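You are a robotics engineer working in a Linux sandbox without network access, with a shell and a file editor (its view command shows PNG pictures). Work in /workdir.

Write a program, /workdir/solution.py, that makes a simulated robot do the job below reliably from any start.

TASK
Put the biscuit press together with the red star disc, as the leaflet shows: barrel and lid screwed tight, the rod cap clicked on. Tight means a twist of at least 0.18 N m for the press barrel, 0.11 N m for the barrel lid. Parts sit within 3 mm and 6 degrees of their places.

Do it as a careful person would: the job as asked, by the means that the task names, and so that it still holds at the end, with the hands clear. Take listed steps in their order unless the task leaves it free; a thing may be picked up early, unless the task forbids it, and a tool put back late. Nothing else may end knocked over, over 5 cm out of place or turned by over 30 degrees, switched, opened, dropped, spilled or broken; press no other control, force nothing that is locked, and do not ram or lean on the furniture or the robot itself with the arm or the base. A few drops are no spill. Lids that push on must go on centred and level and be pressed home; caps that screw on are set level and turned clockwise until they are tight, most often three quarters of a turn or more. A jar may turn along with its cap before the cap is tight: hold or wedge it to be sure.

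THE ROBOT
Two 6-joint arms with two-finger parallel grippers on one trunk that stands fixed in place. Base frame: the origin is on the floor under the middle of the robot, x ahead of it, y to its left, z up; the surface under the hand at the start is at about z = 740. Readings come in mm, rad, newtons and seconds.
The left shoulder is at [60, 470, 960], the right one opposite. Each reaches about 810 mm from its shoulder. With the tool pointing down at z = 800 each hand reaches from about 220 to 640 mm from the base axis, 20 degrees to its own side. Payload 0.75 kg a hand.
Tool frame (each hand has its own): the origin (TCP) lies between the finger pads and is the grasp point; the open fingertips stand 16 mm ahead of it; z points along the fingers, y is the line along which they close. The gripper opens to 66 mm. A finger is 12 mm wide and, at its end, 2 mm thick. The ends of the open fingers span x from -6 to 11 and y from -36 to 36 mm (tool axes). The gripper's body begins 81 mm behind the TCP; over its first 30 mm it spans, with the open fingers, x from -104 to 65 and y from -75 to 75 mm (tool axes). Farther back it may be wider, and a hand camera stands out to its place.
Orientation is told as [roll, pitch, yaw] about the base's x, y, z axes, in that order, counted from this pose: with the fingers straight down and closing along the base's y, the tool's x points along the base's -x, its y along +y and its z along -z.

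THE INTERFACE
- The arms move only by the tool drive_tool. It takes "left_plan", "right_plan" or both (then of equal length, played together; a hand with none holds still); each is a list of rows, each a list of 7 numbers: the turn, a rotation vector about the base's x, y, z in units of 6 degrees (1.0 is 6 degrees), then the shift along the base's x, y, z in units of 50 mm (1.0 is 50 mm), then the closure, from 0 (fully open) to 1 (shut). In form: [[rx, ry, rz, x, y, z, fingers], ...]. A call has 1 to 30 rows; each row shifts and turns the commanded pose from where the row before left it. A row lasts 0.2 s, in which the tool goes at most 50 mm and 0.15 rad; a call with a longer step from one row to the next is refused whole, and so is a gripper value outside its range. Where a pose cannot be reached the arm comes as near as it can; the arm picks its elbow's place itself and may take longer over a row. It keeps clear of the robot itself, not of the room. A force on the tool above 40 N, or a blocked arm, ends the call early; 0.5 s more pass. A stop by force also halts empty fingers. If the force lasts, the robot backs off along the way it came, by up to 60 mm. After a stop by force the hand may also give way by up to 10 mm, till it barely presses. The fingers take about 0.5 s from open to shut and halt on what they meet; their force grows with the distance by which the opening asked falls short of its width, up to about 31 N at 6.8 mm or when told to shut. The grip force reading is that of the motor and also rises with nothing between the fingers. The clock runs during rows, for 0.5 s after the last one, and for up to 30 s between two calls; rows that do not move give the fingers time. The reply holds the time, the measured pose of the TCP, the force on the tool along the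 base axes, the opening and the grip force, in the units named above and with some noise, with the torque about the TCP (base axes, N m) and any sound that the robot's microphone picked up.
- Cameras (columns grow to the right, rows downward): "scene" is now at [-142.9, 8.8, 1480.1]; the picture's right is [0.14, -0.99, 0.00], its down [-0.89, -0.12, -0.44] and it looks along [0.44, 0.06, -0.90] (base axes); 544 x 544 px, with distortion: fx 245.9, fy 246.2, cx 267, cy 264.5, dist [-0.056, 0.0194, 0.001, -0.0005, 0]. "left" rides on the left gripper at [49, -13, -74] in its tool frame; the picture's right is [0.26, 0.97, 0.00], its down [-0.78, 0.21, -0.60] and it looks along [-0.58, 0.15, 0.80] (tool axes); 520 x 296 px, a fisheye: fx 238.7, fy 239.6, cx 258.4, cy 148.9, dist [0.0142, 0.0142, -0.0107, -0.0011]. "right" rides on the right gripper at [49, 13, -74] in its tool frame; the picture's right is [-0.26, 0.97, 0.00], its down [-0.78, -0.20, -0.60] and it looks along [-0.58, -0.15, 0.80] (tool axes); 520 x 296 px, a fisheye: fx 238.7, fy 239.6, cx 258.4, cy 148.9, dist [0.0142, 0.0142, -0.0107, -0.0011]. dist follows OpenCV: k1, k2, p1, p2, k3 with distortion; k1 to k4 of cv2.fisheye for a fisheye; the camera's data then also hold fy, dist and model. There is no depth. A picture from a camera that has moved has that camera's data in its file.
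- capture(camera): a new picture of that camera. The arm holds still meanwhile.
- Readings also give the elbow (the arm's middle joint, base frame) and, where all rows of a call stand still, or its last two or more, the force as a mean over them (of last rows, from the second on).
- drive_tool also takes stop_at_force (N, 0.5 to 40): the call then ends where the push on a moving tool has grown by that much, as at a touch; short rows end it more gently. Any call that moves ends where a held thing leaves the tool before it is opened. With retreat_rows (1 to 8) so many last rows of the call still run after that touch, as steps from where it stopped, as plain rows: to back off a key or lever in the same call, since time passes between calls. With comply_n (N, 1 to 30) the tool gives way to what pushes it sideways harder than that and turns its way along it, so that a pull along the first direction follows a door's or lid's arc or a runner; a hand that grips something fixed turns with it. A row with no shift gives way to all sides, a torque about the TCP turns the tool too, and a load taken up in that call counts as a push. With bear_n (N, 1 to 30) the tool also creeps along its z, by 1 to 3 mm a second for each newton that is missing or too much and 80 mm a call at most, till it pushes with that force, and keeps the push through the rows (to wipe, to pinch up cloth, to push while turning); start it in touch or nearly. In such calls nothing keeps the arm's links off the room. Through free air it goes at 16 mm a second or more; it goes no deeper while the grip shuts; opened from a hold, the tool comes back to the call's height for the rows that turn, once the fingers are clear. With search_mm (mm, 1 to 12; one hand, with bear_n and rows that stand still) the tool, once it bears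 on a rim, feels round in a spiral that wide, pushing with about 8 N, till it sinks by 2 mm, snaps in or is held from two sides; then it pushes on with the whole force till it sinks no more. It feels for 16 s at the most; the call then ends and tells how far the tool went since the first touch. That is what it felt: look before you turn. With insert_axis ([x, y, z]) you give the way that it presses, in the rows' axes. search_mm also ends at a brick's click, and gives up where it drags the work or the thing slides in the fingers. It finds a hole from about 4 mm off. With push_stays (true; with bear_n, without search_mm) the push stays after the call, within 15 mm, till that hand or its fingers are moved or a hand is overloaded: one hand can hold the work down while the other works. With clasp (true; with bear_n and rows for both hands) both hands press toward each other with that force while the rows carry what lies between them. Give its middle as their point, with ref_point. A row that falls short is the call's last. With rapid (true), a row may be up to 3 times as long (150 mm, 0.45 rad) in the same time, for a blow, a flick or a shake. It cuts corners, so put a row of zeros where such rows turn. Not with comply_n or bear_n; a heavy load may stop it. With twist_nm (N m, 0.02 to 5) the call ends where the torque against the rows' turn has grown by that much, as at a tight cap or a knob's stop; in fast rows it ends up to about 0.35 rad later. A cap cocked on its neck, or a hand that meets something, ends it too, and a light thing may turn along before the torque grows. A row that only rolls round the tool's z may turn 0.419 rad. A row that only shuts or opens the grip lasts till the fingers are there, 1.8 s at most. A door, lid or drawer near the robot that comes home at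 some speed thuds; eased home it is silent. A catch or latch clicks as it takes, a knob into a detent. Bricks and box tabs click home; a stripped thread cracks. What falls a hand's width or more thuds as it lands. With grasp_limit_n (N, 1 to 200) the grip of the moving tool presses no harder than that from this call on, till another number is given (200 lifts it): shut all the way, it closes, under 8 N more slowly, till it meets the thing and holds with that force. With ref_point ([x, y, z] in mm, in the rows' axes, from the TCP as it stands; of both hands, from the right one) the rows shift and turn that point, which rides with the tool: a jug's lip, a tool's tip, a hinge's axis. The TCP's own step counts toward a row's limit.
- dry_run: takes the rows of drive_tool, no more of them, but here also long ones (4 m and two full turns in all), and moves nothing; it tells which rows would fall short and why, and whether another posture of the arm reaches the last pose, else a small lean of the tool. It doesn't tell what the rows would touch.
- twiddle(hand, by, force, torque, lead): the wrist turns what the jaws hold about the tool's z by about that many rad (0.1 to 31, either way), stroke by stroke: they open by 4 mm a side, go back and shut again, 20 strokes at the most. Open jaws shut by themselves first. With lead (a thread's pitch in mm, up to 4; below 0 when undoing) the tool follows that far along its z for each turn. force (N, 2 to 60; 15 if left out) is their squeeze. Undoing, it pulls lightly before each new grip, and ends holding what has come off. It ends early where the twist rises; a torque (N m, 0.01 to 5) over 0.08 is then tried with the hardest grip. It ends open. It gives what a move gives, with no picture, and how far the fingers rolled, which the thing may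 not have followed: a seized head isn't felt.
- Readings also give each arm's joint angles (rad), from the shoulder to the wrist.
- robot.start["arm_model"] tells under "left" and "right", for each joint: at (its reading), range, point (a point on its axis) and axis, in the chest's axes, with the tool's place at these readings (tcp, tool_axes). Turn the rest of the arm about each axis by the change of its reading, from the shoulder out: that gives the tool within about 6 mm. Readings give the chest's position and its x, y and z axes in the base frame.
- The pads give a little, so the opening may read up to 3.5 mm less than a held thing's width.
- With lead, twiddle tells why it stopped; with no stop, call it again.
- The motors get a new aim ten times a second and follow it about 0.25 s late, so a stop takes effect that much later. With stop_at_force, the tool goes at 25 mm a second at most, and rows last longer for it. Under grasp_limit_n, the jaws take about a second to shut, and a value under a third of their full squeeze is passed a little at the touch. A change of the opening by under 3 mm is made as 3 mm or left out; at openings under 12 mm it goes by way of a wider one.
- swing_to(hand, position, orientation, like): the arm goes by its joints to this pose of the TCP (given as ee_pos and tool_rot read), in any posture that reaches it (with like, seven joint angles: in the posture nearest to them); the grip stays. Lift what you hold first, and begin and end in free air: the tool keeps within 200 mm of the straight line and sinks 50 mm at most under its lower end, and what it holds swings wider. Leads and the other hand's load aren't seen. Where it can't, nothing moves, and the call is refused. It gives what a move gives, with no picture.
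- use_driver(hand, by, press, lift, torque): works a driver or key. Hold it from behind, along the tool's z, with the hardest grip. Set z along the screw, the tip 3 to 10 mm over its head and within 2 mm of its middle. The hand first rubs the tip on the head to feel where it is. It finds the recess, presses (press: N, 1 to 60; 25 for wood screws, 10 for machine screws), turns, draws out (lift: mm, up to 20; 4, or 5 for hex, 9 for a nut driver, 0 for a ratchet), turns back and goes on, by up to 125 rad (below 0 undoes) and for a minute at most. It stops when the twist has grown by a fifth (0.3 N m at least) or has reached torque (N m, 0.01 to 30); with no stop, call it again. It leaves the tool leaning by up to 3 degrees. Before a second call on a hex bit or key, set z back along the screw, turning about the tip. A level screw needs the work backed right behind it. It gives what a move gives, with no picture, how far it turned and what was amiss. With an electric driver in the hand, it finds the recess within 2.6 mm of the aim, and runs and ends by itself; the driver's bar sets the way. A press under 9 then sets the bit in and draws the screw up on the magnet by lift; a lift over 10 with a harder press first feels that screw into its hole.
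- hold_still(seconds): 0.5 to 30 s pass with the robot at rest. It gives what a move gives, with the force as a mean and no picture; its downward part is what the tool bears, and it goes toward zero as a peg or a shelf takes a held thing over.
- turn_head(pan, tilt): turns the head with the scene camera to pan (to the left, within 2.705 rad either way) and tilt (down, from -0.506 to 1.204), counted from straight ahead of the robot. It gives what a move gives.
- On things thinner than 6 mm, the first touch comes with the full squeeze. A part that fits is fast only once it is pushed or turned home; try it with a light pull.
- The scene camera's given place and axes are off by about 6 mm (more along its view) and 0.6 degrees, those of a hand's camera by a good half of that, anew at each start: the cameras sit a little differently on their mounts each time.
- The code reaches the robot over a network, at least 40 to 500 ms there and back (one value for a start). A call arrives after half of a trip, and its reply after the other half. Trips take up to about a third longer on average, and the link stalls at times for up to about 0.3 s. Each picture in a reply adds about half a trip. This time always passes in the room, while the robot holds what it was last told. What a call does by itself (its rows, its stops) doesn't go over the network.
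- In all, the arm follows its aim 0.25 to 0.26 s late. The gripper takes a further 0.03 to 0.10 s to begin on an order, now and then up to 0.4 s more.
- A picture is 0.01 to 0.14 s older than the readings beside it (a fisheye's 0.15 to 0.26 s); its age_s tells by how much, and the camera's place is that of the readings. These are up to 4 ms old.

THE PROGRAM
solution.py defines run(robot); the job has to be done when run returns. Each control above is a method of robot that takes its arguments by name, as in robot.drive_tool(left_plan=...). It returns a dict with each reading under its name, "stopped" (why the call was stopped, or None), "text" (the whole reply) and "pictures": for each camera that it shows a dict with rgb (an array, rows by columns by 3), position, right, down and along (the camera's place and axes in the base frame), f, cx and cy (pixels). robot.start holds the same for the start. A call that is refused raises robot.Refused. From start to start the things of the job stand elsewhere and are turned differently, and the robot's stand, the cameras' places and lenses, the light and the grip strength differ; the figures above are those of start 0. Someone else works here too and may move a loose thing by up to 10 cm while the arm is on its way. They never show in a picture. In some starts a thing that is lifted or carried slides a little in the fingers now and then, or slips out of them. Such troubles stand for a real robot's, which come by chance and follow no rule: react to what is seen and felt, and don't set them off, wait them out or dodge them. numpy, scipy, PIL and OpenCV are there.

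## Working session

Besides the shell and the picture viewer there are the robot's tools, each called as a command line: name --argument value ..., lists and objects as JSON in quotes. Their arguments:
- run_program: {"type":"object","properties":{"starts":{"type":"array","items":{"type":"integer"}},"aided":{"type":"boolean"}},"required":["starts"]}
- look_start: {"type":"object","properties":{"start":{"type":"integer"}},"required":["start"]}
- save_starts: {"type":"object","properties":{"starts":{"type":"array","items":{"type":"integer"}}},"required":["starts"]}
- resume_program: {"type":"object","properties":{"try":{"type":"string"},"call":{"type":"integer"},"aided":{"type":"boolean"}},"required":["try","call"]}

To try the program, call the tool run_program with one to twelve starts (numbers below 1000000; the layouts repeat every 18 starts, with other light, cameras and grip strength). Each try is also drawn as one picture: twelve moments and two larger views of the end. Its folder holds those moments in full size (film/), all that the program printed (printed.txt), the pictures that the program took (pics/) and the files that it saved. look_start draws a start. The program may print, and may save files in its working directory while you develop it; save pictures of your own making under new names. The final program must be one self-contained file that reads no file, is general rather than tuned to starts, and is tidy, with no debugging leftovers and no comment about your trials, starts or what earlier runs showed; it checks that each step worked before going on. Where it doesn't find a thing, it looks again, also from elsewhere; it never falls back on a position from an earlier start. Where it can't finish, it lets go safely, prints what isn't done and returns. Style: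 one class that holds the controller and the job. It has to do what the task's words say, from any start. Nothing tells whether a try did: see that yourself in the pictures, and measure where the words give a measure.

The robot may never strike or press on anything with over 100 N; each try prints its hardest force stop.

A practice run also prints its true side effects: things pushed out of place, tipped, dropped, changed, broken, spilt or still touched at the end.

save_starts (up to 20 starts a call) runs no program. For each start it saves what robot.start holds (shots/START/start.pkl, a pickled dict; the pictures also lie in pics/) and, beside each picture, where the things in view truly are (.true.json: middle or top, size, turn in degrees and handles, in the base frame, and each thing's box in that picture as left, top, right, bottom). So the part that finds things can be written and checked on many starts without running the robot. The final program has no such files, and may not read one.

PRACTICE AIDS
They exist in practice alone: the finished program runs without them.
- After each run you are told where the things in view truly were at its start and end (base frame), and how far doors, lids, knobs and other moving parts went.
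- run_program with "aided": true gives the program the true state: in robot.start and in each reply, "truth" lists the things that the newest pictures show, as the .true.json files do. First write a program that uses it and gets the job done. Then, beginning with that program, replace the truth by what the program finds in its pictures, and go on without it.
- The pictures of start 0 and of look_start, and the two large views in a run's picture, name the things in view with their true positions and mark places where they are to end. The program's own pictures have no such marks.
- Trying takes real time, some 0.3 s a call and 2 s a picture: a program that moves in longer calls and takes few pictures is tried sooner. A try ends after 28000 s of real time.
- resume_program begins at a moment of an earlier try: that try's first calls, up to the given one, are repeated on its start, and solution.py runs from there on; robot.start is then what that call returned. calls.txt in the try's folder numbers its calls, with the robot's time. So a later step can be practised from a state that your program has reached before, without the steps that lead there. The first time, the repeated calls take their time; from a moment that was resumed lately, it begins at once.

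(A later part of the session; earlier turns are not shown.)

```bash
cd /workdir && ls && wc -l src/*.py && cat mk.sh && cat e7.py
```

```text
__pycache__
base.py
calls.py
cam11.pkl
crops.py
d0.old
d0.txt
d1.old
d1.txt
dbg.py
dbg2.py
det.py
det.sh
dv.py
e1.py
e2.py
e3.py
e4.py
e5.py
e6.py
e7.py
e8.py
ed.py
events.py
fing.py
fing2.py
fit0.py
ims0.pkl
ims1.pkl
kin2.py
lab.pkl
lab.py
lab2.py
lg.sh
mk.sh
mont.py
obs11.pkl
off.py
old
pics
plans.py
q1.py
q2.py
q3.py
q4.py
q5.py
q6.py
q7.py
replay.py
runs
sc.py
shots
show.py
solution.py
src
st.py
start0
stiff.py
t1.py
t2.py
t3.py
t4.py
t5.py
t6.py
t7.py
t8.py
t9.py
tab.py
trims.py
trims2.py
trims3.py
v
vis0.py
zoom.py
   156 src/a_head.py
   370 src/b_shapes.py
   329 src/c_est.py
   266 src/c_find.py
   154 src/d_motion.py
   135 src/e_plan.py
   377 src/f_job.py
   168 src/g_steps.py
   139 src/x_dev.py
  2094 total
#!/bin/bash
# mk.sh experiment.py  -> solution.py with the dev tail
cd /workdir; cat src/[a-l]_*.py src/x_dev.py $1 > solution.py; python3 -m py_compile solution.py


def run(robot):
    a = Dev(robot)
    try:
        a.assemble()
    except Exception:
        note(traceback.format_exc()); print('CRASH')
    a.done()
```

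```bash
cd /workdir && cat src/a_head.py src/b_shapes.py
```

```text
"""Assembles the biscuit press with two soft-jointed arms and their hand cameras."""
from itertools import chain, product
from types import SimpleNamespace as Record

import cv2
import numpy as np
from scipy.spatial import ConvexHull
from scipy.spatial.transform import Rotation

HANDS = ("left", "right")
OTHER = {"left": "right", "right": "left"}
UP = np.array([0.0, 0.0, 1.0])
DEG = np.pi / 180
TABLE_Z = 740.0
BOARD_Z = 748.0
OPEN = 66.0
HOVER = 2.5  # how high a part is lined up over a mouth
STROKE = 2.6  # how far the wrist rolls either way
PLATE_X, PLATE_Z = 175.0, 846.0  # the front edge of the plate that carries the arms

# Arm geometry (mm, rad). Joints: waist, shoulder, elbow, forearm roll, wrist pitch, wrist roll.
UPPER_ARM, FOREARM, HAND_LENGTH, UPPER_ARM_RISE = 305.84, 300.0, 199.74, 1.3748
JOINT_LOW = np.array([-3.054, -1.815, 0.035, -3.054, -1.832, -3.054])
JOINT_HIGH = np.array([3.054, 1.221, 3.106, 3.054, 2.199, 3.054])
ZERO_ERROR = np.array([0.9, 0.9, 1.1, 2.5, 2.5, 2.5]) * DEG
JOINT_DRIFT = np.array([0.08, 0.2, 0.2, 0.3, 0.3, 0.2]) * DEG
SAG = np.array([0.0, -0.015, -0.008, 0.0, 0.001, 0.0])
STIFFNESS = np.array([100.0, 170.0, 230.0, 30.0, 60.0, 15.0])  # N m / rad
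TOOL_DOWN = np.diag([-1.0, 1.0, -1.0])
END_TO_TOOL = np.array([[0.0, 0.0, 1.0], [0.0, 1.0, 0.0], [-1.0, 0.0, 0.0]])

LEAST_SCORE, GOOD_SCORE = 0.28, 0.4  # the share of a model's edge points that find an edge
MANY_POINTS = 80  # a fit with fewer edge points can't show that a part has moved
LEAST_EVIDENCE, GOOD_EVIDENCE, SURE_EVIDENCE = 0.3, 0.42, 0.5
ATTEMPTS = 8


def unit(v):
    v = np.asarray(v, float)
    return v / (np.linalg.norm(v, axis=-1, keepdims=True) + 1e-12)


def turn(vector):
    return Rotation.from_rotvec(vector).as_matrix()


def turn_vector(matrix):
    return Rotation.from_matrix(matrix).as_rotvec()


def pose(rotation=np.eye(3), position=(0.0, 0.0, 0.0)):
    """Homogeneous transforms; both arguments may be stacks."""
    shape = np.broadcast_shapes(np.shape(rotation)[:-2], np.shape(position)[:-1])
    result = np.zeros(shape + (4, 4))
    result[..., :3, :3], result[..., :3, 3], result[..., 3, 3] = rotation, position, 1.0
    return result


def shift(x=0.0, y=0.0, z=0.0):
    return pose(position=(x, y, z))


def nudge(delta):
    """The transform of a small shift and turn, given as six numbers."""
    return pose(turn(delta[3:]), delta[:3])


def difference(a, b):
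    """The six numbers that nudge pose a onto pose b."""
    gap = inverse(a) @ b
    return np.r_[gap[:3, 3], turn_vector(gap[:3, :3])]


def with_noise(information, covariance):
    """The information that is left of a measurement once noise is added to it."""
    return np.linalg.solve(np.eye(len(covariance)) + information @ covariance, information)


def inverse(transform):
    back = np.swapaxes(transform[..., :3, :3], -1, -2)
    return pose(back, -(back @ transform[..., :3, 3:])[..., 0])


def carry(transform, points):
    return points @ np.swapaxes(transform[..., :3, :3], -1, -2) + transform[..., None, :3, 3]


def adjoint(transform):
    rotation = transform[:3, :3]
    lever = np.cross(transform[:3, 3], rotation.T).T
    return np.block([[rotation, lever], [np.zeros((3, 3)), rotation]])


def align(a, b):
    """The shortest rotation that takes direction a to direction b."""
    normal = np.cross(a, b)
    if np.linalg.norm(normal) < 1e-9:
        normal = np.cross(a, [0.6, 0.8, 0.0]) * 1e-9
    return turn(unit(normal * 1e9) * np.arctan2(np.linalg.norm(normal), np.dot(a, b)))


def angle(a, b):
    return np.arccos(np.clip((unit(a) * unit(b)).sum(-1), -1, 1))


def links(shoulder, q):
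    """Elbow, wrist, tool pose and forearm axes for a stack of joint vectors."""
    q = np.asarray(q)
    upper = Rotation.from_euler("ZY", np.stack([q[..., 0], q[..., 1] - UPPER_ARM_RISE], -1))
    fore = Rotation.from_euler("ZY", np.stack([q[..., 0], q[..., 1] + q[..., 2] - np.pi / 2], -1))
    end = (fore * Rotation.from_euler("XYX", q[..., 3:])).as_matrix()
    fore = fore.as_matrix()
    elbow = shoulder + UPPER_ARM * upper.as_matrix()[..., 0]
    wrist = elbow + FOREARM * fore[..., 0]
    return elbow, wrist, pose(end @ END_TO_TOOL, wrist + HAND_LENGTH * end[..., 0]), fore


def forward(shoulder, q):
    return links(shoulder, q)[2]


def joint_twists(shoulder, q):
    """6 x 6: the tool's twist about the base origin for a turn of each joint."""
    elbow, wrist, tool, fore = links(shoulder, q)
    pitch = turn(fore[:, 0] * q[3]) @ fore[:, 1]
    axes = np.array([UP, fore[:, 1], fore[:, 1], fore[:, 0], pitch, tool[:3, 2]])
    points = np.array([shoulder, shoulder, elbow, wrist, wrist, wrist])
    return np.vstack([np.cross(points, axes).T, axes.T])


def solve_arm(shoulder, tool):
    """Both wrist postures (..., 2, 6) for a stack of tool poses; the elbow is up."""
    arm = tool[..., :3, 3] - HAND_LENGTH * tool[..., :3, 2] - shoulder
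    span = np.clip(np.linalg.norm(arm, axis=-1), 20, UPPER_ARM + FOREARM - 0.01)
    rise = np.arctan2(arm[..., 2], np.hypot(arm[..., 0], arm[..., 1]))
    upper = rise + np.arccos((span**2 + UPPER_ARM**2 - FOREARM**2) / (2 * span * UPPER_ARM))
    lower = rise - np.arccos((span**2 + FOREARM**2 - UPPER_ARM**2) / (2 * span * FOREARM))
    waist = np.arctan2(arm[..., 1], arm[..., 0])
    fore = Rotation.from_euler("ZY", np.stack([waist, -lower], -1).reshape(-1, 2)).as_matrix()
    fore = fore.reshape(waist.shape + (3, 3))
    m = np.swapaxes(fore, -1, -2) @ tool[..., :3, :3] @ END_TO_TOOL.T
    big = [waist, UPPER_ARM_RISE - upper, np.pi / 2 - UPPER_ARM_RISE + upper - lower]
    postures = [big + [np.arctan2(s * m[..., 1, 0], -s * m[..., 2, 0]),
                       s * np.arccos(np.clip(m[..., 0, 0], -1, 1)),
                       np.arctan2(s * m[..., 0, 1], s * m[..., 0, 2])] for s in (1, -1)]
    return np.stack([np.stack(p, -1) for p in postures], -2)


def dead_band(shoulder, q):
    """How far each joint's aim must lead it before friction lets it move."""
    elbow, wrist, tool, _ = links(shoulder, q)
    masses = 0.6 * elbow + 0.75 * wrist + 0.7 * (tool[..., :3, 3] - 110 * tool[..., :3, 2])
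    load = 9.81e-3 * np.linalg.norm((masses - 2.05 * shoulder)[..., :2], axis=-1)
    band = np.zeros(np.shape(q)) + [1.9, 4.5, 6.3, 1.8, 2.6, 1.0]
    band[..., 1] += 2.1 * load
    return band * 1e-3


# The hand in its own frame. A finger's y counts from half the opening.
FINGER = np.array([(-1.3, 0, 16.5), (8.4, 0, 16.5), (-1.3, 2, 16.5), (8.4, 2, 16.5),
                   (-28, 7, -58), (27, 7, -58), (-28, 29, -58), (27, 33, -56),
                   (-25, 7, -74), (25, 7, -74), (-25, 28, -74), (25, 28, -74)], float)
FINGER_EDGES = np.array([[(8.14, 1.93, 17.5), (16.81, 19.76, -25)],
                         [(-1.17, 0.15, 15), (-21.67, 5.79, -42)]])
HAND_BOXES = np.array([[(-25, -76, -105), (25, 76, -72)], [(25, -24, -90), (66, 24, -68)],
                       [(-118, -24, -152), (-25, 24, -95)], [(-42, -42, -245), (42, 42, -105)]], float)
CAMERA_MOUNTS = {
    hand: pose(Rotation.from_matrix(np.array([[-0.2558 * s, 0.9667, 0.0], [-0.7758, -0.2052 * s, -0.5967],
                                              [-0.5768, -0.1527 * s, 0.8025]]).T).as_matrix(),
               (48.56, 12.85 * s, -74.0))
    for hand, s in zip(HANDS, (-1, 1))}

# All parts are turned shapes: (radius, height, whether the corner shows as an edge), anticlockwise.
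FOOT = [(0, 0, 0), (42, 0, 1), (42, 2.5, 1), (27.5, 16.5, 1), (27.5, 40, 1), (24.5, 40, 1), (24.5, 30, 0),
        (23.2, 30, 0), (23.2, 82.6, 1), (25.5, 82.6, 1), (25.5, 109.8, 1), (23.2, 109.8, 1)]
PROFILES = {name: np.array(corners, float) for name, corners in {
    "ring": [(19, 0, 0), (42, 0, 1), (42, 2.5, 1), (27.5, 16.5, 1), (27.5, 40, 1), (24.5, 40, 1),
             (24.5, 18.2, 1), (19, 15.7, 1)],
    "disc": [(0, 0, 0), (22.9, 0.5, 1), (22.7, 7.8, 1), (0, 8, 0)],
    "barrel": [(20.7, 0, 1), (23.2, 0, 1), (23.2, 54.6, 1), (25.5, 54.6, 1), (25.5, 81.8, 1),
               (23.2, 81.8, 1), (23.2, 100, 1), (20.7, 100, 1)],
    "piston": [(0, 0, 0), (20, 0, 1), (20, 13, 1), (11, 13, 1), (11, 38, 1), (7.7, 38, 1), (5, 35.4, 1),
               (5, 10, 0), (0, 10, 0)],
    "rod": [(0, 0, 0), (5, 0, 1), (5, 125.5, 1), (3.3, 125.5, 1), (3.3, 159, 1), (0, 159, 0)],
    "socket": [(5.5, 0, 0), (11, 0, 1), (11, 30, 1), (5.5, 30, 0)],
    "racked rod": [(0, 0, 0), (11, 0, 1), (11, 30, 1), (5, 30, 0), (5, 125.5, 1), (3.3, 125.5, 1), (3.3, 159, 1),
                   (0, 159, 0)],
    "lid": [(24.5, 0, 1), (27.5, 0, 1), (27.5, 20, 1), (5.4, 20, 1), (5.4, 16, 0), (24.5, 16, 0)],
    "grip": [(3.6, 0, 1), (19, 0, 1), (23, 4, 1), (23, 20, 1), (19, 24, 1), (3.6, 24, 1)],
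    "cap": [(3.6, 0, 0), (10, 0, 1), (10, 15, 1), (9, 16, 1), (0, 16, 0), (0, 10, 0), (3.6, 10, 0)],
    "open press": FOOT + [(23.2, 128, 1), (20.7, 128, 1), (20.7, 28, 0), (0, 28, 0)],
    "closed press": FOOT + [(23.2, 116, 0), (27.5, 116, 1), (27.5, 136, 1), (5.4, 136, 1), (5.4, 28, 0), (0, 28, 0)],
    "plunger": [(0, 0, 0), (5, 0, 1), (5, 126, 0), (19, 126, 1), (23, 130, 1), (23, 146, 1), (19, 150, 1),
                (3.3, 150, 1), (3.3, 159, 1), (0, 159, 0)],
}.items()}
PROFILES["blue disc"] = PROFILES["yellow disc"] = PROFILES["disc"]
RADIUS = {name: profile[:, 0].max() for name, profile in PROFILES.items()}
HEIGHT = {name: profile[:, 1].max() for name, profile in PROFILES.items()}


def box_corners(box):
    return np.array([(x, y, z) for x in box[:, 0] for y in box[:, 1] for z in box[:, 2]])


def hand_pieces(width):
    """The corners of the convex pieces of a hand, the two fingers first."""
    finger = FINGER + (0, width / 2, 0)
    return [finger, finger * (1, -1, 1)] + [box_corners(box) for box in HAND_BOXES]


def outline(profile, eye, pitch):
    """Points, tangents and outward normals along a part's rims and contours, `pitch` rad apart as seen from eye."""
    corners = profile[:, :2]
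    sides = np.roll(corners, -1, axis=0) - corners
    facing = unit(sides[:, ::-1] * (1, -1))
    rows = []
    for i, (r, z, shows) in enumerate(profile):
        if shows:
            spacing = pitch * max(np.linalg.norm(eye - z * UP), 40)
            around = np.linspace(0, 2 * np.pi, max(12, int(2 * np.pi * r / spacing)), endpoint=False)
            normal = unit(facing[i] + facing[i - 1])
            rows += [(a, r, z, 0, 0, 1, *normal) for a in around]
        if sides[i, 1] > 1 and r > 0:
            cosine = (r - facing[i, 1] / facing[i, 0] * (eye[2] - z)) / (np.hypot(*eye[:2]) + 1e-6)
            if abs(cosine) < 1:
                count = max(1, int(angle(eye - z * UP, eye - (z + sides[i, 1]) * UP) / pitch))
                along = corners[i] + sides[i] * ((np.arange(count) + 0.5) / count)[:, None]
                for a in np.arctan2(eye[1], eye[0]) + np.arccos(cosine) * np.array([-1, 1]):
                    rows += [(a, *point, *unit(sides[i]), 0, *facing[i]) for point in along]
    a, r, z, dr, dz, da, nr, nz = np.array(rows).T[..., None]
    out, side = np.hstack([np.cos(a), np.sin(a), 0 * a]), np.hstack([-np.sin(a), np.cos(a), 0 * a])
    return r * out + z * UP, dr * out + dz * UP + da * side, nr * out + nz * UP


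def behind_part(profile, points, eye):
    """Which points (in the part's frame) the part hides from eye."""
    ray = (eye - points)[:, None]
    corners = profile[:, :2]
    sides = np.roll(corners, -1, axis=0) - corners
    climb = np.where(np.abs(ray[..., 2]) < 1e-3, 1e-3, ray[..., 2])
    first, rate = (corners[:, 1] - points[:, 2:]) / climb, sides[:, 1] / climb
    start = points[:, None, :2] + first[..., None] * ray[..., :2]
    step = rate[..., None] * ray[..., :2]
    a = (step**2).sum(-1) - sides[:, 0]**2 + 1e-12
    b = (start * step).sum(-1) - corners[:, 0] * sides[:, 0]
    square = b * b - a * ((start**2).sum(-1) - corners[:, 0]**2)
    along = (np.sqrt(np.abs(square)) * np.array([-1, 1])[:, None, None] - b) / a
    distance = first + along * rate
    return ((square > 0) & (along > 0) & (along < 1) & (distance > 0) & (distance < 1)).any((0, 2))


def behind_piece(corners, points, eye, margin):
    """Which points a convex piece, grown by margin, hides from eye."""
    planes = ConvexHull(corners).equations
    height = points @ planes[:, :3].T + planes[:, 3] - margin
    rate = (eye - points) @ planes[:, :3].T + 1e-12
    enter = np.where(rate < 0, -height / rate, 0).max(1, initial=0)
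    return enter < np.where(rate > 0, -height / rate, 1).min(1, initial=1)


def project(picture, points):
    """Pixels of points given in the camera's frame."""
    x, y, z = np.moveaxis(points, -1, 0)
    k = picture.dist
    if picture.model == "fisheye":
        r = np.hypot(x, y) + 1e-9
        off = np.minimum(np.arctan2(r, z), 1.4)
        scale = off * np.polyval([*k[::-1], 1], off * off) / r
        u, v = x * scale, y * scale
    else:
        x, y = x / z, y / z
        r2 = x * x + y * y
        scale = np.polyval([k[4], k[1], k[0], 1], r2)
        u = x * scale + 2 * k[2] * x * y + k[3] * (r2 + 2 * x * x)
        v = y * scale + k[2] * (r2 + 2 * y * y) + 2 * k[3] * x * y
    return np.stack([u * picture.f + picture.cx, v * picture.fy + picture.cy], -1)


def sample(image, pixels, border=cv2.BORDER_REPLICATE):
    pixels = pixels.astype(np.float32)
    return cv2.remap(image, pixels[..., 0], pixels[..., 1], cv2.INTER_CUBIC, borderMode=border)


def in_picture(picture, pixels):
    size = np.array(picture.rgb.shape[1::-1])
    inside = ((pixels > 3) & (pixels < size - 4)).all(-1)
    return inside & (np.linalg.norm(pixels - (picture.cx, picture.cy), axis=-1) < 255)


def find_edges(image):
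    """A smoothed copy of an image, its thinned edges, and coarse and fine edge maps for 12 directions."""
    smooth = cv2.GaussianBlur(image.astype(np.float32), (0, 0), 0.7)
    toned = 20 * np.sqrt(smooth + 8)
    dx, dy = cv2.Sobel(toned, -1, 1, 0) / 8, cv2.Sobel(toned, -1, 0, 1) / 8
    xx, xy, yy = (dx * dx).sum(2), (dx * dy).sum(2), (dy * dy).sum(2)
    way = 0.5 * np.arctan2(2 * xy, xx - yy)
    power = 0.5 * (xx + yy + np.hypot(xx - yy, 2 * xy))
    rows, columns = np.indices(power.shape, dtype=np.float32)
    edges = power / (power + 49)
    for side in (-1, 1):
        edges *= power >= cv2.remap(power, columns + side * np.cos(way), rows + side * np.sin(way), 1)
    layers = [edges * np.exp(-(np.sin(way - k * np.pi / 12) / 0.28)**2 / 2) for k in range(12)]
    maps = [np.array([np.minimum(cv2.GaussianBlur(layer, (0, 0), width) * 2.5 * width, 1) for layer in layers])
            for width in (2.2, 1.0)]
    return {"smooth": smooth, "edges": edges, "maps": maps}


def develop(shot):
    """A picture with its given pose and its edges."""
    axes = Rotation.from_matrix(np.array([shot["right"], shot["down"], shot["along"]]).T)
    return Record(**shot, **find_edges(shot["rgb"]), given=pose(axes.as_matrix(), shot["position"]),
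                  red=None, filtered=False, classes=None)


def red_only(picture):
    """The picture as seen through a filter that leaves only the edges of red things."""
    if picture.red is None:
        redness = np.maximum(picture.rgb @ np.array([[0.7], [-1.4], [0.7]]) + 60, 50)
        picture.red = Record(**{**vars(picture), **find_edges(np.repeat(redness, 3, axis=2)), "filtered": True})
    return picture.red


def edge_candidates(picture, pixels, normals, reach):
    """Offsets and weights of the colour steps found along each normal."""
    steps = np.arange(-reach - 1, reach + 1.01, 0.25)
    line = pixels[:, None] + normals[:, None] * steps[:, None]
    across = normals[:, None, ::-1] * (1, -1)
    colours = sum(sample(picture.smooth, line + side * across) for side in (-1, 0, 1)) / 3
    slope = np.linalg.norm(colours[:, 4:] - colours[:, :-4], axis=2)
    before, here, after = slope[:, :-2], slope[:, 1:-1], slope[:, 2:]
    peak = (here > before) & (here >= after)
    offsets = steps[3:-3] + 0.125 * peak * (before - after) / np.minimum(before + after - 2 * here, -1e-6)
    return offsets, peak * here**2 / (here**2 + 12**2)


def skin(profile, spacing=7.0):
    """Points all over a part's surface."""
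    corners = profile[:, :2]
    rings = np.vstack([np.linspace(a, b, int(np.linalg.norm(b - a) / spacing) + 1, endpoint=False)
                       for a, b in zip(corners, np.roll(corners, -1, axis=0))])
    return np.array([(r * np.cos(a), r * np.sin(a), z) for r, z in rings
                     for a in np.linspace(0, 2 * np.pi, int(2 * np.pi * r / spacing) + 1, endpoint=False)])


def circle(radius, height):
    around = np.arange(12) * np.pi / 6
    return np.stack([radius * np.cos(around), radius * np.sin(around), 0 * around + height], -1)


def drum(radius, low, high):
    return np.vstack([circle(radius, low), circle(radius, high)])


def grasp_pose(hold, spin, lean):
    """Tool poses in a part's frame for a way of holding it."""
    spin, lean = np.broadcast_arrays(spin, lean)
    rotation = turn(spin[..., None] * UP) @ TOOL_DOWN @ turn(lean[..., None] * (0, 1, 0))
    return pose(rotation, hold.height * UP) @ shift(*-hold.point)


def spread_at(pivot, spread):
    """The covariance of a small move that is given by its six spreads in a frame `pivot`."""
    return adjoint(pivot) @ np.diag(np.square(spread)) @ adjoint(pivot).T


def slack(sideways, along, tilt, height=0.0):
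    """The covariance of a part's move: across and along its axis, and by degrees about a point on that axis."""
    return spread_at(shift(z=height), [sideways, sideways, along, tilt * DEG, tilt * DEG, 1e-3])


def free_play(name):
    return slack(1.5, 1.5, 2, HEIGHT.get(name, 0) / 2)


def ramp(values, zero, one):
    return np.clip((values - zero) / (one - zero), 0, 1)


def table_colour(picture):
    """The colour of the table, which is the greenest large thing in the work area."""
    pixels = project(picture, carry(inverse(picture.given), GROUND[30:250:3, 35:-35:3].reshape(-1, 3)))
    colours = sample(picture.smooth, pixels[in_picture(picture, pixels)][None])[0]
    colours = colours[colours[:, 1] > 0.4 * np.percentile(colours[:, 1], 80)]
    order = np.argsort(colours[:, 1] / (colours[:, 0] + 1))
    return np.median(colours[order[int(0.7 * len(order)):int(0.9 * len(order))]], 0)


def colour_classes(picture, table):
    """How much each pixel looks like each colour, judged against the table's."""
    r, g, b = np.moveaxis(np.log((picture.smooth + 4) / (table + 4)), -1, 0)
    warm, cold = r - g, b - g
    grey = ramp(warm, 0.02, 0.07) * ramp(warm, 0.45, 0.28) * ramp(cold, -0.01, 0.05)
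    yellow = ramp(cold + 0.8 * np.abs(warm), -0.06, -0.14) * ramp(g, -0.3, 0.0)
    dark = ramp(g, -0.8, -1.3)
    return {"table": ramp(np.hypot(warm, cold), 0.11, 0.06) * (1 - dark),
            "wood": ramp(warm, 0.03, 0.09) * ramp(cold, 0.0, -0.05) * (1 - dark),
            "metal": np.maximum(grey, dark), "white": grey * ramp(g, -0.3, 0.0), "hole": ramp(g, 0.25, -0.4),
            "black": np.maximum(grey * ramp(g, 0.0, -0.15), dark), "yellow": yellow,
            "red": ramp(warm, 0.45, 0.7) * ramp(cold, -0.35, -0.15),
            "teal": ramp(warm, -0.15, -0.3) * ramp(cold, 0.45, 0.3),
            "blue": ramp(cold, 0.3, 0.5) * ramp(warm, 0.0, -0.1),
            "brown": ramp(warm, 0.25, 0.38) * ramp(cold, -0.12, -0.25) * ramp(g, 0.15, -0.1)}


def cover(picture, pieces):
    """The mask of the pixels that convex pieces cover; their corners are given in the camera's frame."""
    mask = np.zeros(picture.rgb.shape[:2], np.uint8)
    for corners in pieces:
        points = np.linspace(corners[:, None], corners[None], 5).reshape(-1, 3)
        pixels = project(picture, points[points[:, 2] > 1]).round().astype(np.int32)
        if len(pixels):
            cv2.fillConvexPoly(mask, cv2.convexHull(pixels), 1)
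    return mask


def part_pieces(name, seen):
    corners = PROFILES[name][:, :2]
    return [carry(seen, np.vstack([circle(*a), circle(*b)])) for a, b in zip(corners, corners[1:]) if b[1] > a[1]]


def grown(mask, pixels):
    return cv2.dilate(mask, np.ones((2 * pixels + 1,) * 2, np.uint8))


def blur(plan, radius):
    return cv2.GaussianBlur(plan.astype(np.float32), (0, 0), radius / CELL)


def spacing_from(point):
    """How far each cell of the ground is from a point, seen from above."""
    return np.linalg.norm((GROUND - point)[..., :2], axis=-1)


def resting_axes(tilts):
    """Directions that a part's axis may have, for tilts from the vertical in degrees."""
    return [np.array([np.sin(tilt) * np.cos(a), np.sin(tilt) * np.sin(a), np.cos(tilt)])
            for tilt in np.array(tilts) * DEG
            for a in np.linspace(0, 2 * np.pi, 1 + int(13 * np.sin(tilt)), endpoint=False)]


def resting_poses(name, spot):
    """The ways in which a part can be put down at a spot."""
    poses = [] if name == "rod" else [shift(*spot)]
    if name in ("barrel", "rod"):
        poses += [pose(align(UP, axis), spot + RADIUS[name] * UP) @ shift(z=-HEIGHT[name] / 2)
                  for axis in unit(circle(1, 0))]
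    return poses


CELL = 2.0
GROUND = np.stack(np.broadcast_arrays(np.arange(200, 780, CELL)[:, None], np.arange(-520, 520, CELL), TABLE_Z), -1)
LEAFLET = np.array([(0, -210, 0), (0, 210, 0), (96.5, 210, 265), (96.5, -210, 265)])
SKINS = {name: skin(profile) for name, profile in PROFILES.items()}
SKINS["leaflet"] = np.vstack([np.linspace(np.linspace(*LEAFLET[:2], 43), np.linspace(*LEAFLET[:1:-1], 43), 29)
                              .reshape(-1, 3) + (depth, 0, 0) for depth in (-2, 30, 70)])

# How each part is spotted: the colour of a patch on it, the share of the patch that shows it, the patch's
# radius and extent, and the tilts to try.
MARKS = {name: Record(colour=colour, share=share, radius=radius, low=low, high=high, tilts=tilts)
         for name, (colour, share, radius, low, high, tilts) in {
             "disc": ("red", 0.55, 22, 0, 8, (0,)),
             "blue disc": ("blue", 0.55, 22, 0, 8, (0,)),
             "yellow disc": ("yellow", 0.55, 22, 0, 8, (0,)),
             "barrel": ("teal", 0.28, 19, 60, 77, (90, 0, 180)),
             "lid": ("teal", 0.55, 26, 0, 20, (0, 18, 180)),
             "ring": ("metal", 0.5, 30, 0, 36, (0,)),
             "piston": ("white", 0.55, 16, 2, 22, (0, 22, 105, 180)),
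             "racked rod": ("brown", 0.55, 10, 0, 28, (0,)),
             "grip": ("wood", 0.55, 21, 2, 24, (0, 26)),
             "cap": ("black", 0.45, 9, 1, 15, (0, 28, 90)),
             "rod": ("metal", 0.55, 4, 20, 120, (90, 0)),
             "open press": ("teal", 0.28, 19, 88, 105, (0,)),
             "closed press": ("teal", 0.55, 24, 116, 136, (0,)),
         }.items()}
AT_THE_START = list(MARKS)[:10]

SPINS = np.arange(0, 360, 15) * DEG
FLAT_LEANS = (-12, 0, -24, 12)
STEEP_LEANS = (0, -12, 12, -24, 24, -36, 36, -48, 48, -60, 60)
SIDE_LEANS = (-75, 75, -90, 90, -105, 105, -120, 120)


def way_to_hold(radius, height, point, standoff, leans):
    """The pads meet a radius at a height on the part's axis, at a point of the tool; the best lean is first."""
    return Record(radius=radius, height=height, point=np.array(point, float), standoff=standoff, leans=leans)


# The holds with which a part can be put in its place.
HOLDS = {
    "ring": [way_to_hold(27.5, 32, (3, 0, 6), 24, STEEP_LEANS)],
    "disc": [way_to_hold(23, 5.2, (3.5, 0, 14.5), 12, (0, -8, 8))],
    "barrel": [way_to_hold(25.5, 64, (3, 0, 7), 40, (60, 50, -60, 72, -50, -72, 85, -85, -36, -24, -12, 0))],
    "piston": [way_to_hold(11, 31, (3, 0, 9), 22, FLAT_LEANS + SIDE_LEANS[:6])],
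    "rod": [way_to_hold(3.3, 140, (3, 0, 6), 32, (12, 6, 0, 18, 24, -6, 32, -12, 40)),
            way_to_hold(3.3, 134, (3.5, 0, 13.5), 25, (-60, 60) + SIDE_LEANS[:4])],
    "lid": [way_to_hold(27.5, 14, (2, 0, 9), 20, FLAT_LEANS)],
    "grip": [way_to_hold(23, 14, (3, 0, 9), 24, FLAT_LEANS)],
    "cap": [way_to_hold(10, 10, (3, 0, 11), 18, FLAT_LEANS + (-62, 62) + SIDE_LEANS[:4])],
    "open press": [way_to_hold(25.5, 96, (3, 0, 7), 40, (-48, -60, 48, 60, -36, 36))],
    "closed press": [way_to_hold(27.5, 126, (3, 0, 7), 40, (-48, -60, 48, 60, -36, 36))],
}
SCREWING_HOLDS = {"barrel": way_to_hold(23.2, 88, (1.5, 0, 15), 24, (0,)),
                  "lid": way_to_hold(27.5, 10, (1.5, 0, 15), 22, (0,))}
OVER_THE_CAP = way_to_hold(10, 23, (3.5, 0, 16.5), 10, (0,))
OVER_THE_DISC = way_to_hold(5, 49, (3.5, 0, 16.5), 14, (0,))
SPARE_HOLDS = {name: [way_to_hold(hold.radius, hold.height, hold.point, hold.standoff, STEEP_LEANS + SIDE_LEANS)
                      for hold in holds] for name, holds in HOLDS.items()}
SPARE_HOLDS["barrel"] += [way_to_hold(23.2, height, (3, 0, 7), 40, SIDE_LEANS[:6]) for height in (42, 28, 16, 90)]

# Heights of each part's underside over the ring's foot: where it comes onto the press, the lowest that the
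# hand takes it, and the range in which it sits; then the degrees by which it may lean there, and its play.
SEATS = {name: Record(entry=entry, end=end, low=low, high=high, lean=lean * DEG, play=play)
         for name, (entry, end, low, high, lean, play) in {
             "disc": (40, 37, 12, 34, 12, slack(0.4, 0.3, 0.6, 4)),
             "barrel": (40, 35, 25, 38, 8, slack(0.25, 0.3, 0.4, 6)),
             "piston": (128, 106, 25, 120, 9, slack(0.3, 0.8, 0.9, 6)),
             "rod": (150, 41, 37, 45, 4, slack(0.12, 0.4, 0.9, -7)),
             "lid": (200, 124, 113, 127.5, 8, slack(0.25, 0.3, 0.5, 6)),
             "grip": (200, 167, 163, 171.5, 8, slack(0.2, 0.4, 0.6, 12)),
             "cap": (200, 191, 187, 198, 8, slack(0.25, 0.4, 0.6, 8)),
         }.items()}
STANDING = slack(1.5, 0.07, 0.1)
BEARINGS = np.array([85, 40, 125]) * DEG  # from ahead toward its own side: where a hand watches from
SEARCH = [np.zeros(2)] * 2 + [np.sqrt(k) * np.array([np.cos(2.4 * k), np.sin(2.4 * k)]) for k in range(1, 8)]
SURVEY = ((300, 230, -6), (340, 230, 14), (300, 70, 0), (370, 340, 12), (380, 80, 20), (300, 340, -10),
          (270, 140, -18), (430, 220, 28))
```

```bash
cd /workdir && cat src/c_est.py
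```

```text
class PressAssembler:
    """The controller and the job.

    A Kalman filter holds the joints' zero errors, the cameras' mounts and the pose of every part.
    It is fed by fitting the parts' outlines to the edges in the hand cameras' pictures.
    """

    def __init__(self, robot):
        self.robot = robot
        self.random = np.random.default_rng(1)
        self.covariance = np.zeros((0, 0))
        self.arms, self.bodies = {}, {}
        self.bare_table, self.table_colours = None, {}
        self.base, self.base_placed, self.snapped = "ring", False, False
        for hand, side in zip(HANDS, (-1, 1)):
            start = robot.start
            self.arms[hand] = Record(
                shoulder=np.add(start["arm_model"][hand]["point"][1], start["chest position"]),
                signs=np.array([side, 1, 1, side, 1, side]), q=None, aim=None, bias=SAG.copy(),
                closure=0.0, hold=None, error=np.zeros(12), at=self.add_states(np.r_[ZERO_ERROR, JOINT_DRIFT]))
            self.put(hand + " camera", hand, CAMERA_MOUNTS[hand], np.diag([3.5] * 3 + [0.3 * DEG] * 3)**2)
        self.read(robot.start)
        for arm in self.arms.values():
            arm.aim = arm.q

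    # ---- Estimation

    def add_states(self, spread):
        first = len(self.covariance)
        self.covariance = np.pad(self.covariance, (0, len(spread)))
        self.covariance[first:, first:] = np.diag(np.square(spread))
        return slice(first, first + len(spread))

    def put(self, name, parent, local, doubt, play=None):
        """Forgets what was known of a body and sets it at a pose in its parent's frame.

        Its play is the covariance of a small move that it may make unnoticed.
        """
        at = self.bodies[name].at if name in self.bodies else self.add_states(np.zeros(6))
        self.covariance[at] = self.covariance[:, at] = 0
        self.bodies[name] = Record(parent=parent, local=local, at=at, evidence=0, views={},
                                   play=free_play(name) if play is None else play)
        self.loosen(name, doubt)

    def loosen(self, name, doubt):
        at = self.bodies[name].at
        self.covariance[at, at] += doubt

    def frame(self, name):
        """A frame's pose in the base frame, and its twist for a change of each state."""
        twists = np.zeros((6, len(self.covariance)))
        if name is None:
            return np.eye(4), twists
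        if name in HANDS:
            arm = self.arms[name]
            q = arm.q + arm.error[:6] + arm.error[6:]
            twists[:, arm.at] = np.tile(joint_twists(arm.shoulder, q), 2)
            return forward(arm.shoulder, q), twists
        body = self.bodies[name]
        parent, twists = self.frame(body.parent)
        twists[:, body.at] += adjoint(parent @ body.local)
        return parent @ body.local, twists

    def where(self, name):
        return self.frame(name)[0]

    def relative(self, name, reference):
        """A body's pose seen from another frame, and how each state shifts and turns it."""
        (body, body_twists), (origin, origin_twists) = self.frame(name), self.frame(reference)
        return inverse(origin) @ body, adjoint(inverse(body)) @ (body_twists - origin_twists)

    def attach(self, name, parent):
        """Lets a body ride on another frame from now on."""
        body = self.bodies[name]
        body.local, sensitivity = self.relative(name, parent)
        change = np.eye(len(self.covariance))
        change[body.at] = sensitivity
        self.covariance = change @ self.covariance @ change.T
        body.parent = parent

    def merge(self, names, whole):
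        """From now on some parts are one body, which has the frame of the first."""
        self.bodies[whole], *_ = [self.bodies.pop(name) for name in names]
        self.bodies[whole].views = {}
        for name in self.riders(names[0]):
            self.bodies[name].parent = whole
        if self.base in names:
            self.base = whole

    def riders(self, parent):
        return [name for name, body in self.bodies.items() if body.parent == parent and name in PROFILES]

    def stack(self):
        return [self.base] + self.riders(self.base)

    def middle(self, name):
        return carry(self.where(name), UP[None] * HEIGHT[name] / 2)[0]

    def correct(self, name, reference, measured, information):
        """Fuses a measurement of a body's pose in a reference frame."""
        total = np.zeros(len(self.covariance))
        for _ in range(3):
            expected, sensitivity = self.relative(name, reference)
            spread = self.covariance @ sensitivity.T
            gain = spread @ np.linalg.solve(np.eye(6) + information @ sensitivity @ spread, information)
            step = gain @ (difference(expected, measured) + sensitivity @ total) - total
            total += step
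            for arm in self.arms.values():
                arm.error += step[arm.at]
            for body in self.bodies.values():
                body.local = body.local @ nudge(step[body.at])
        self.covariance -= gain @ spread.T
        self.covariance = (self.covariance + self.covariance.T) / 2

    def read(self, reply):
        """Takes in a reply's readings; the finer tool pose sharpens the coarse joint angles."""
        self.reply = reply
        self.snapped |= "snap" in str(reply.get("heard"))
        for hand, arm in self.arms.items():
            q = np.delete(reply[hand + "_joint angles"], 2) * arm.signs
            tool = pose(Rotation.from_euler("xyz", reply[hand + "_tool_rot"]).as_matrix() @ TOOL_DOWN,
                        reply[hand + "_ee_pos"])
            q = self.refine_joints(hand, q, tool)
            if arm.q is not None:
                keep = np.ones(len(self.covariance))
                keep[arm.at][6:] = np.exp(-max(np.abs(q - arm.q).max() - 0.003, 0) / 1.2)
                arm.error *= keep[arm.at]
                self.covariance *= np.outer(keep, keep)
                self.covariance[arm.at, arm.at][6:, 6:] += np.diag(JOINT_DRIFT**2 * (1 - keep[arm.at][6:]**2))
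            arm.q, arm.width = q, reply[hand + "_width"]

    def refine_joints(self, hand, q, tool):
        shoulder = self.arms[hand].shoulder
        near = forward(shoulder, q)
        weights = np.array([1, 1, 1, 250, 250, 250])
        rates = weights[:, None] * (adjoint(inverse(near)) @ joint_twists(shoulder, q))
        gap = weights * difference(near, tool)
        return q + np.linalg.solve(rates.T @ rates + 2e3 * np.eye(6), rates.T @ gap)

    # ---- Vision

    def take_picture(self, hand, shot=None):
        picture = develop(shot or self.robot.capture(camera=hand)["pictures"][hand])
        arm = self.arms[hand]
        arm.q = self.refine_joints(hand, arm.q, picture.given @ inverse(CAMERA_MOUNTS[hand]))
        picture.hand, picture.camera = hand, hand + " camera"
        return picture

    def blockers(self, name, reference, hand=None):
        """The parts and the hands' pieces that may hide a part, in a reference frame."""
        origin = inverse(self.where(reference))
        parts = [(PROFILES[other], inverse(origin @ self.where(other)))
                 for other in self.bodies if other in PROFILES and other != name]
        pieces = []
        for side, arm in self.arms.items():
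            own = hand_pieces(arm.width)[:2 if side == hand else None]
            pieces += [(carry(origin @ self.where(side), corners), 1.2 if side == hand else 2.5)
                       for corners in own]
        return parts, pieces

    def model_edges(self, picture, name, seen, blockers):
        """The visible edge points of a body at pose `seen`: pixels, normals and pixel rates."""
        if name in PROFILES:
            eye = inverse(seen)[:3, 3]
            points, tangents, outward = outline(PROFILES[name], eye, 2 / picture.f)
            clear = ~behind_part(PROFILES[name], points + 0.2 * outward, eye)
            if picture.filtered:  # only the silhouette is left
                clear &= ~behind_part(PROFILES[name], points + 0.2 * outward, 2 * points - eye)
            points, tangents, outward = points[clear], tangents[clear], outward[clear]
        else:
            ends = np.stack([LEAFLET, np.roll(LEAFLET, 1, axis=0)], 1)
            if name in HANDS:
                ends = FINGER_EDGES + (0, self.arms[name].width / 2, 0)
                ends = np.concatenate([ends, ends * (1, -1, 1)])
            points = np.linspace(ends[:, 0], ends[:, 1], 62)[1:-1].reshape(-1, 3)
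            tangents, outward = np.tile(unit(ends[:, 1] - ends[:, 0]), (60, 1)), 0
        if name not in HANDS:
            lifted = carry(seen, points + 0.3 * outward)
            hidden = np.zeros(len(points), bool)
            for profile, into in blockers[0]:
                hidden |= behind_part(profile, carry(into, lifted), into[:3, 3])
            for corners, margin in blockers[1]:
                hidden |= behind_piece(corners, lifted, np.zeros(3), margin)
            points, tangents = points[~hidden], tangents[~hidden]
        pixels = project(picture, carry(seen, points))
        inside = in_picture(picture, pixels)
        points, tangents, pixels = points[inside], tangents[inside], pixels[inside]
        rates = np.stack([project(picture, carry(seen, points + 0.05 * axis)) - pixels
                          for axis in np.eye(3)], -1) / 0.05
        normals = unit((rates @ tangents[..., None])[..., 0])[:, ::-1] * (-1, 1)
        return pixels, normals, np.concatenate([rates, np.cross(points[:, None], rates)], -1)

    def search(self, picture, edges, covariance):
        """The few likely pose changes that lay the model's edges best on the picture's."""
        some = self.random.permutation(len(edges[0]))[:150]
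        pixels, normals, rates = (values[some] for values in edges)
        variances, axes = np.linalg.eigh(covariance)
        basis = axes * np.sqrt(np.maximum(variances, 0))
        rates = rates @ basis
        across = (normals[..., None] * rates).sum(1)
        local = np.linalg.cholesky(np.linalg.inv(across.T @ across / len(across) + 2 * np.eye(6)))
        layer = np.round(np.arctan2(normals[:, 1], normals[:, 0]) * 12 / np.pi).astype(int) % 12

        def merit(trials, level):
            maps = picture.maps[level]
            u, v = (np.clip(pixels[:, i] + trials @ rates[:, i].T + 0.5, 0, maps.shape[2 - i] - 1).astype(int)
                    for i in (0, 1))
            return maps[layer, v, u].mean(-1) - 0.004 * (trials**2).sum(-1)

        trials = 1.1 * self.random.normal(size=(4000, 6))
        trials[0] = 0
        trials = trials[np.argsort(-merit(trials, 0))[:30]]
        for level, size in ((0, 1.2), (0, 0.8), (0, 0.6), (1, 0.6), (1, 0.4), (1, 0.3)):
            near = trials[:, None] + size * self.random.normal(size=(len(trials), 30, 6)) @ local.T
            near[:, 0] = trials
            merits = merit(near, level)
            trials = near[np.arange(len(near)), merits.argmax(1)]
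        chosen = []
        for trial in trials[np.argsort(-merits.max(1))]:
            if all(np.abs(across @ (trial - other)).max() > 1.5 for other in chosen):
                chosen.append(trial)
        return [basis @ trial for trial in chosen[:3]]

    def match(self, picture, name, expected, covariance):
        """Fits a body to the picture near its expected pose; None if too little of it can show."""
        if name == "disc" and name not in self.riders(self.base):  # the ring mirrors its red
            picture = red_only(picture)
        blockers = self.blockers(name, picture.camera, picture.hand)
        edges = self.model_edges(picture, name, expected, blockers)
        if len(edges[0]) < 15:
            return None
        prior = np.linalg.inv(covariance)
        fits = []
        for change in self.search(picture, edges, covariance):
            seen = expected @ nudge(change)
            for reach in (3, 2, 2):
                pixels, normals, rates = self.model_edges(picture, name, seen, blockers)
                if len(pixels) < 15:
                    break
                rates = (normals[..., None] * rates).sum(1)
                offsets, weights = edge_candidates(picture, pixels, normals, reach)
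                pull, step = prior @ difference(seen, expected), np.zeros(6)
                for noise in np.geomspace(reach / 2.5, 0.5, 6):
                    votes = weights * np.exp(-((offsets - (rates @ step)[:, None]) / noise)**2 / 2)
                    trust = (votes.sum(1) + 0.15) * noise**2
                    information = (rates.T * votes.sum(1) / trust) @ rates
                    step = np.linalg.solve(information + prior,
                                           rates.T @ ((votes * offsets).sum(1) / trust) + pull)
                seen = seen @ nudge(step)
            else:
                away = difference(expected, seen)
                score = votes.max(1).sum() / (max(len(votes), 0.8 * len(edges[0])) + 8)
                fits.append(Record(pose=seen, information=information, score=score, count=len(votes), pixels=pixels,
                                   normals=normals, support=votes.max(1), merit=score - 0.004 * away @ prior @ away))
        return max(fits, key=lambda fit: fit.merit, default=None)

    def sight_edges(self, picture, name, size, turn_size):
        """Fits the straight edges of the open fingers or the leaflet, which are good to a shift and a turn."""
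        expected, sensitivity = self.relative(name, picture.camera)
        floor = np.diag([size] * 3 + [turn_size] * 3)**2
        fit = self.match(picture, name, expected, sensitivity @ self.covariance @ sensitivity.T + floor)
        self.last_fit = fit
        if fit and fit.score > 0.5 and fit.count > 50:
            self.correct(name, picture.camera, fit.pose, with_noise(fit.information, floor))

    def track(self, picture, name):
        """Fits a part where it is thought to be, and farther off only if it fits clearly better there."""
        body = self.bodies[name]
        expected, sensitivity = self.relative(name, picture.camera)
        doubt = sensitivity @ self.covariance @ sensitivity.T
        view = self.same_view(picture, name, expected)
        best, best_merit = None, -np.inf
        for size, handicap in ((0.3, 0), (1.2, 0.05), (4, 0.1)):
            fit = self.match(picture, name, expected, doubt + size**2 * body.play)
            if fit and fit.merit - handicap > best_merit and (best is None or fit.count >= MANY_POINTS):
                best, best_merit = fit, fit.merit - handicap
            if best is None or best.count < MANY_POINTS or best.score > (0.88 * view.score if view else 0.55):
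                break
        self.last_fit = best
        return best

    def same_view(self, picture, name, seen):
        """The last view of a part by this camera, if it was from about the same place."""
        view, eye = self.bodies[name].views.get(picture.hand), inverse(seen)[:3, 3]
        return view if view and np.linalg.norm(eye - view.eye) < 0.1 * np.linalg.norm(eye) else None

    def observe(self, picture, name):
        """Updates a part from a picture. False if it should show but doesn't, None if it can't show."""
        fit = self.track(picture, name)
        if fit and fit.score > LEAST_SCORE and self.fuse(picture, name, fit):
            return True
        return False if fit and fit.count > 60 else None

    def fuse(self, picture, name, fit):
        """Takes in a fit, unless it can't be right. One that comes as a surprise means that the part has strayed.

        A fit's errors stay the same as long as the viewpoint does, so they are states of the filter too.
        """
        body, image = self.bodies[name], f"{name} in the {picture.camera}"
        middle = adjoint(shift(z=HEIGHT[name] / 2))
        eye = inverse(fit.pose)[:3, 3]
        sight = eye - UP * HEIGHT[name] / 2
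        pixel = np.linalg.norm(sight) / picture.f
        noise = np.diag([0.2 * pixel] * 3 + [0.005 + 0.5 * pixel / max(RADIUS[name], HEIGHT[name] / 2)] * 3)**2
        noise[:3, :3] += np.outer(sight, sight) * (0.003 + 0.4 * pixel / max(RADIUS[name], 10))**2
        noise = middle @ noise @ middle.T + 2 * np.linalg.inv(fit.information + np.linalg.inv(4 * free_play(name)))
        if not self.same_view(picture, name, fit.pose):
            self.put(image, name, np.eye(4), noise)
            body.views[picture.hand] = Record(eye=eye, score=fit.score)
        view = body.views[picture.hand]
        view.score += 0.5 * (fit.score - view.score)
        information = with_noise(fit.information, 0.15 * noise)
        expected, sensitivity = self.relative(image, picture.camera)
        away, before = difference(expected, fit.pose), self.covariance.copy()
        for size in (0.3, 0.8, 2, 5, 12)[:None if fit.count >= MANY_POINTS else 2]:
            surprise = away @ with_noise(information, sensitivity @ self.covariance @ sensitivity.T) @ away
            fit.surprise = getattr(fit, 'surprise', surprise)
            if surprise < 25:
                self.correct(image, picture.camera, fit.pose, information)
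                return True
            self.loosen(name, size**2 * body.play)
        self.covariance = before
        return False

    def look(self, hand, names):
        picture = self.take_picture(hand)
        return {name: self.observe(picture, name) for name in names}
```

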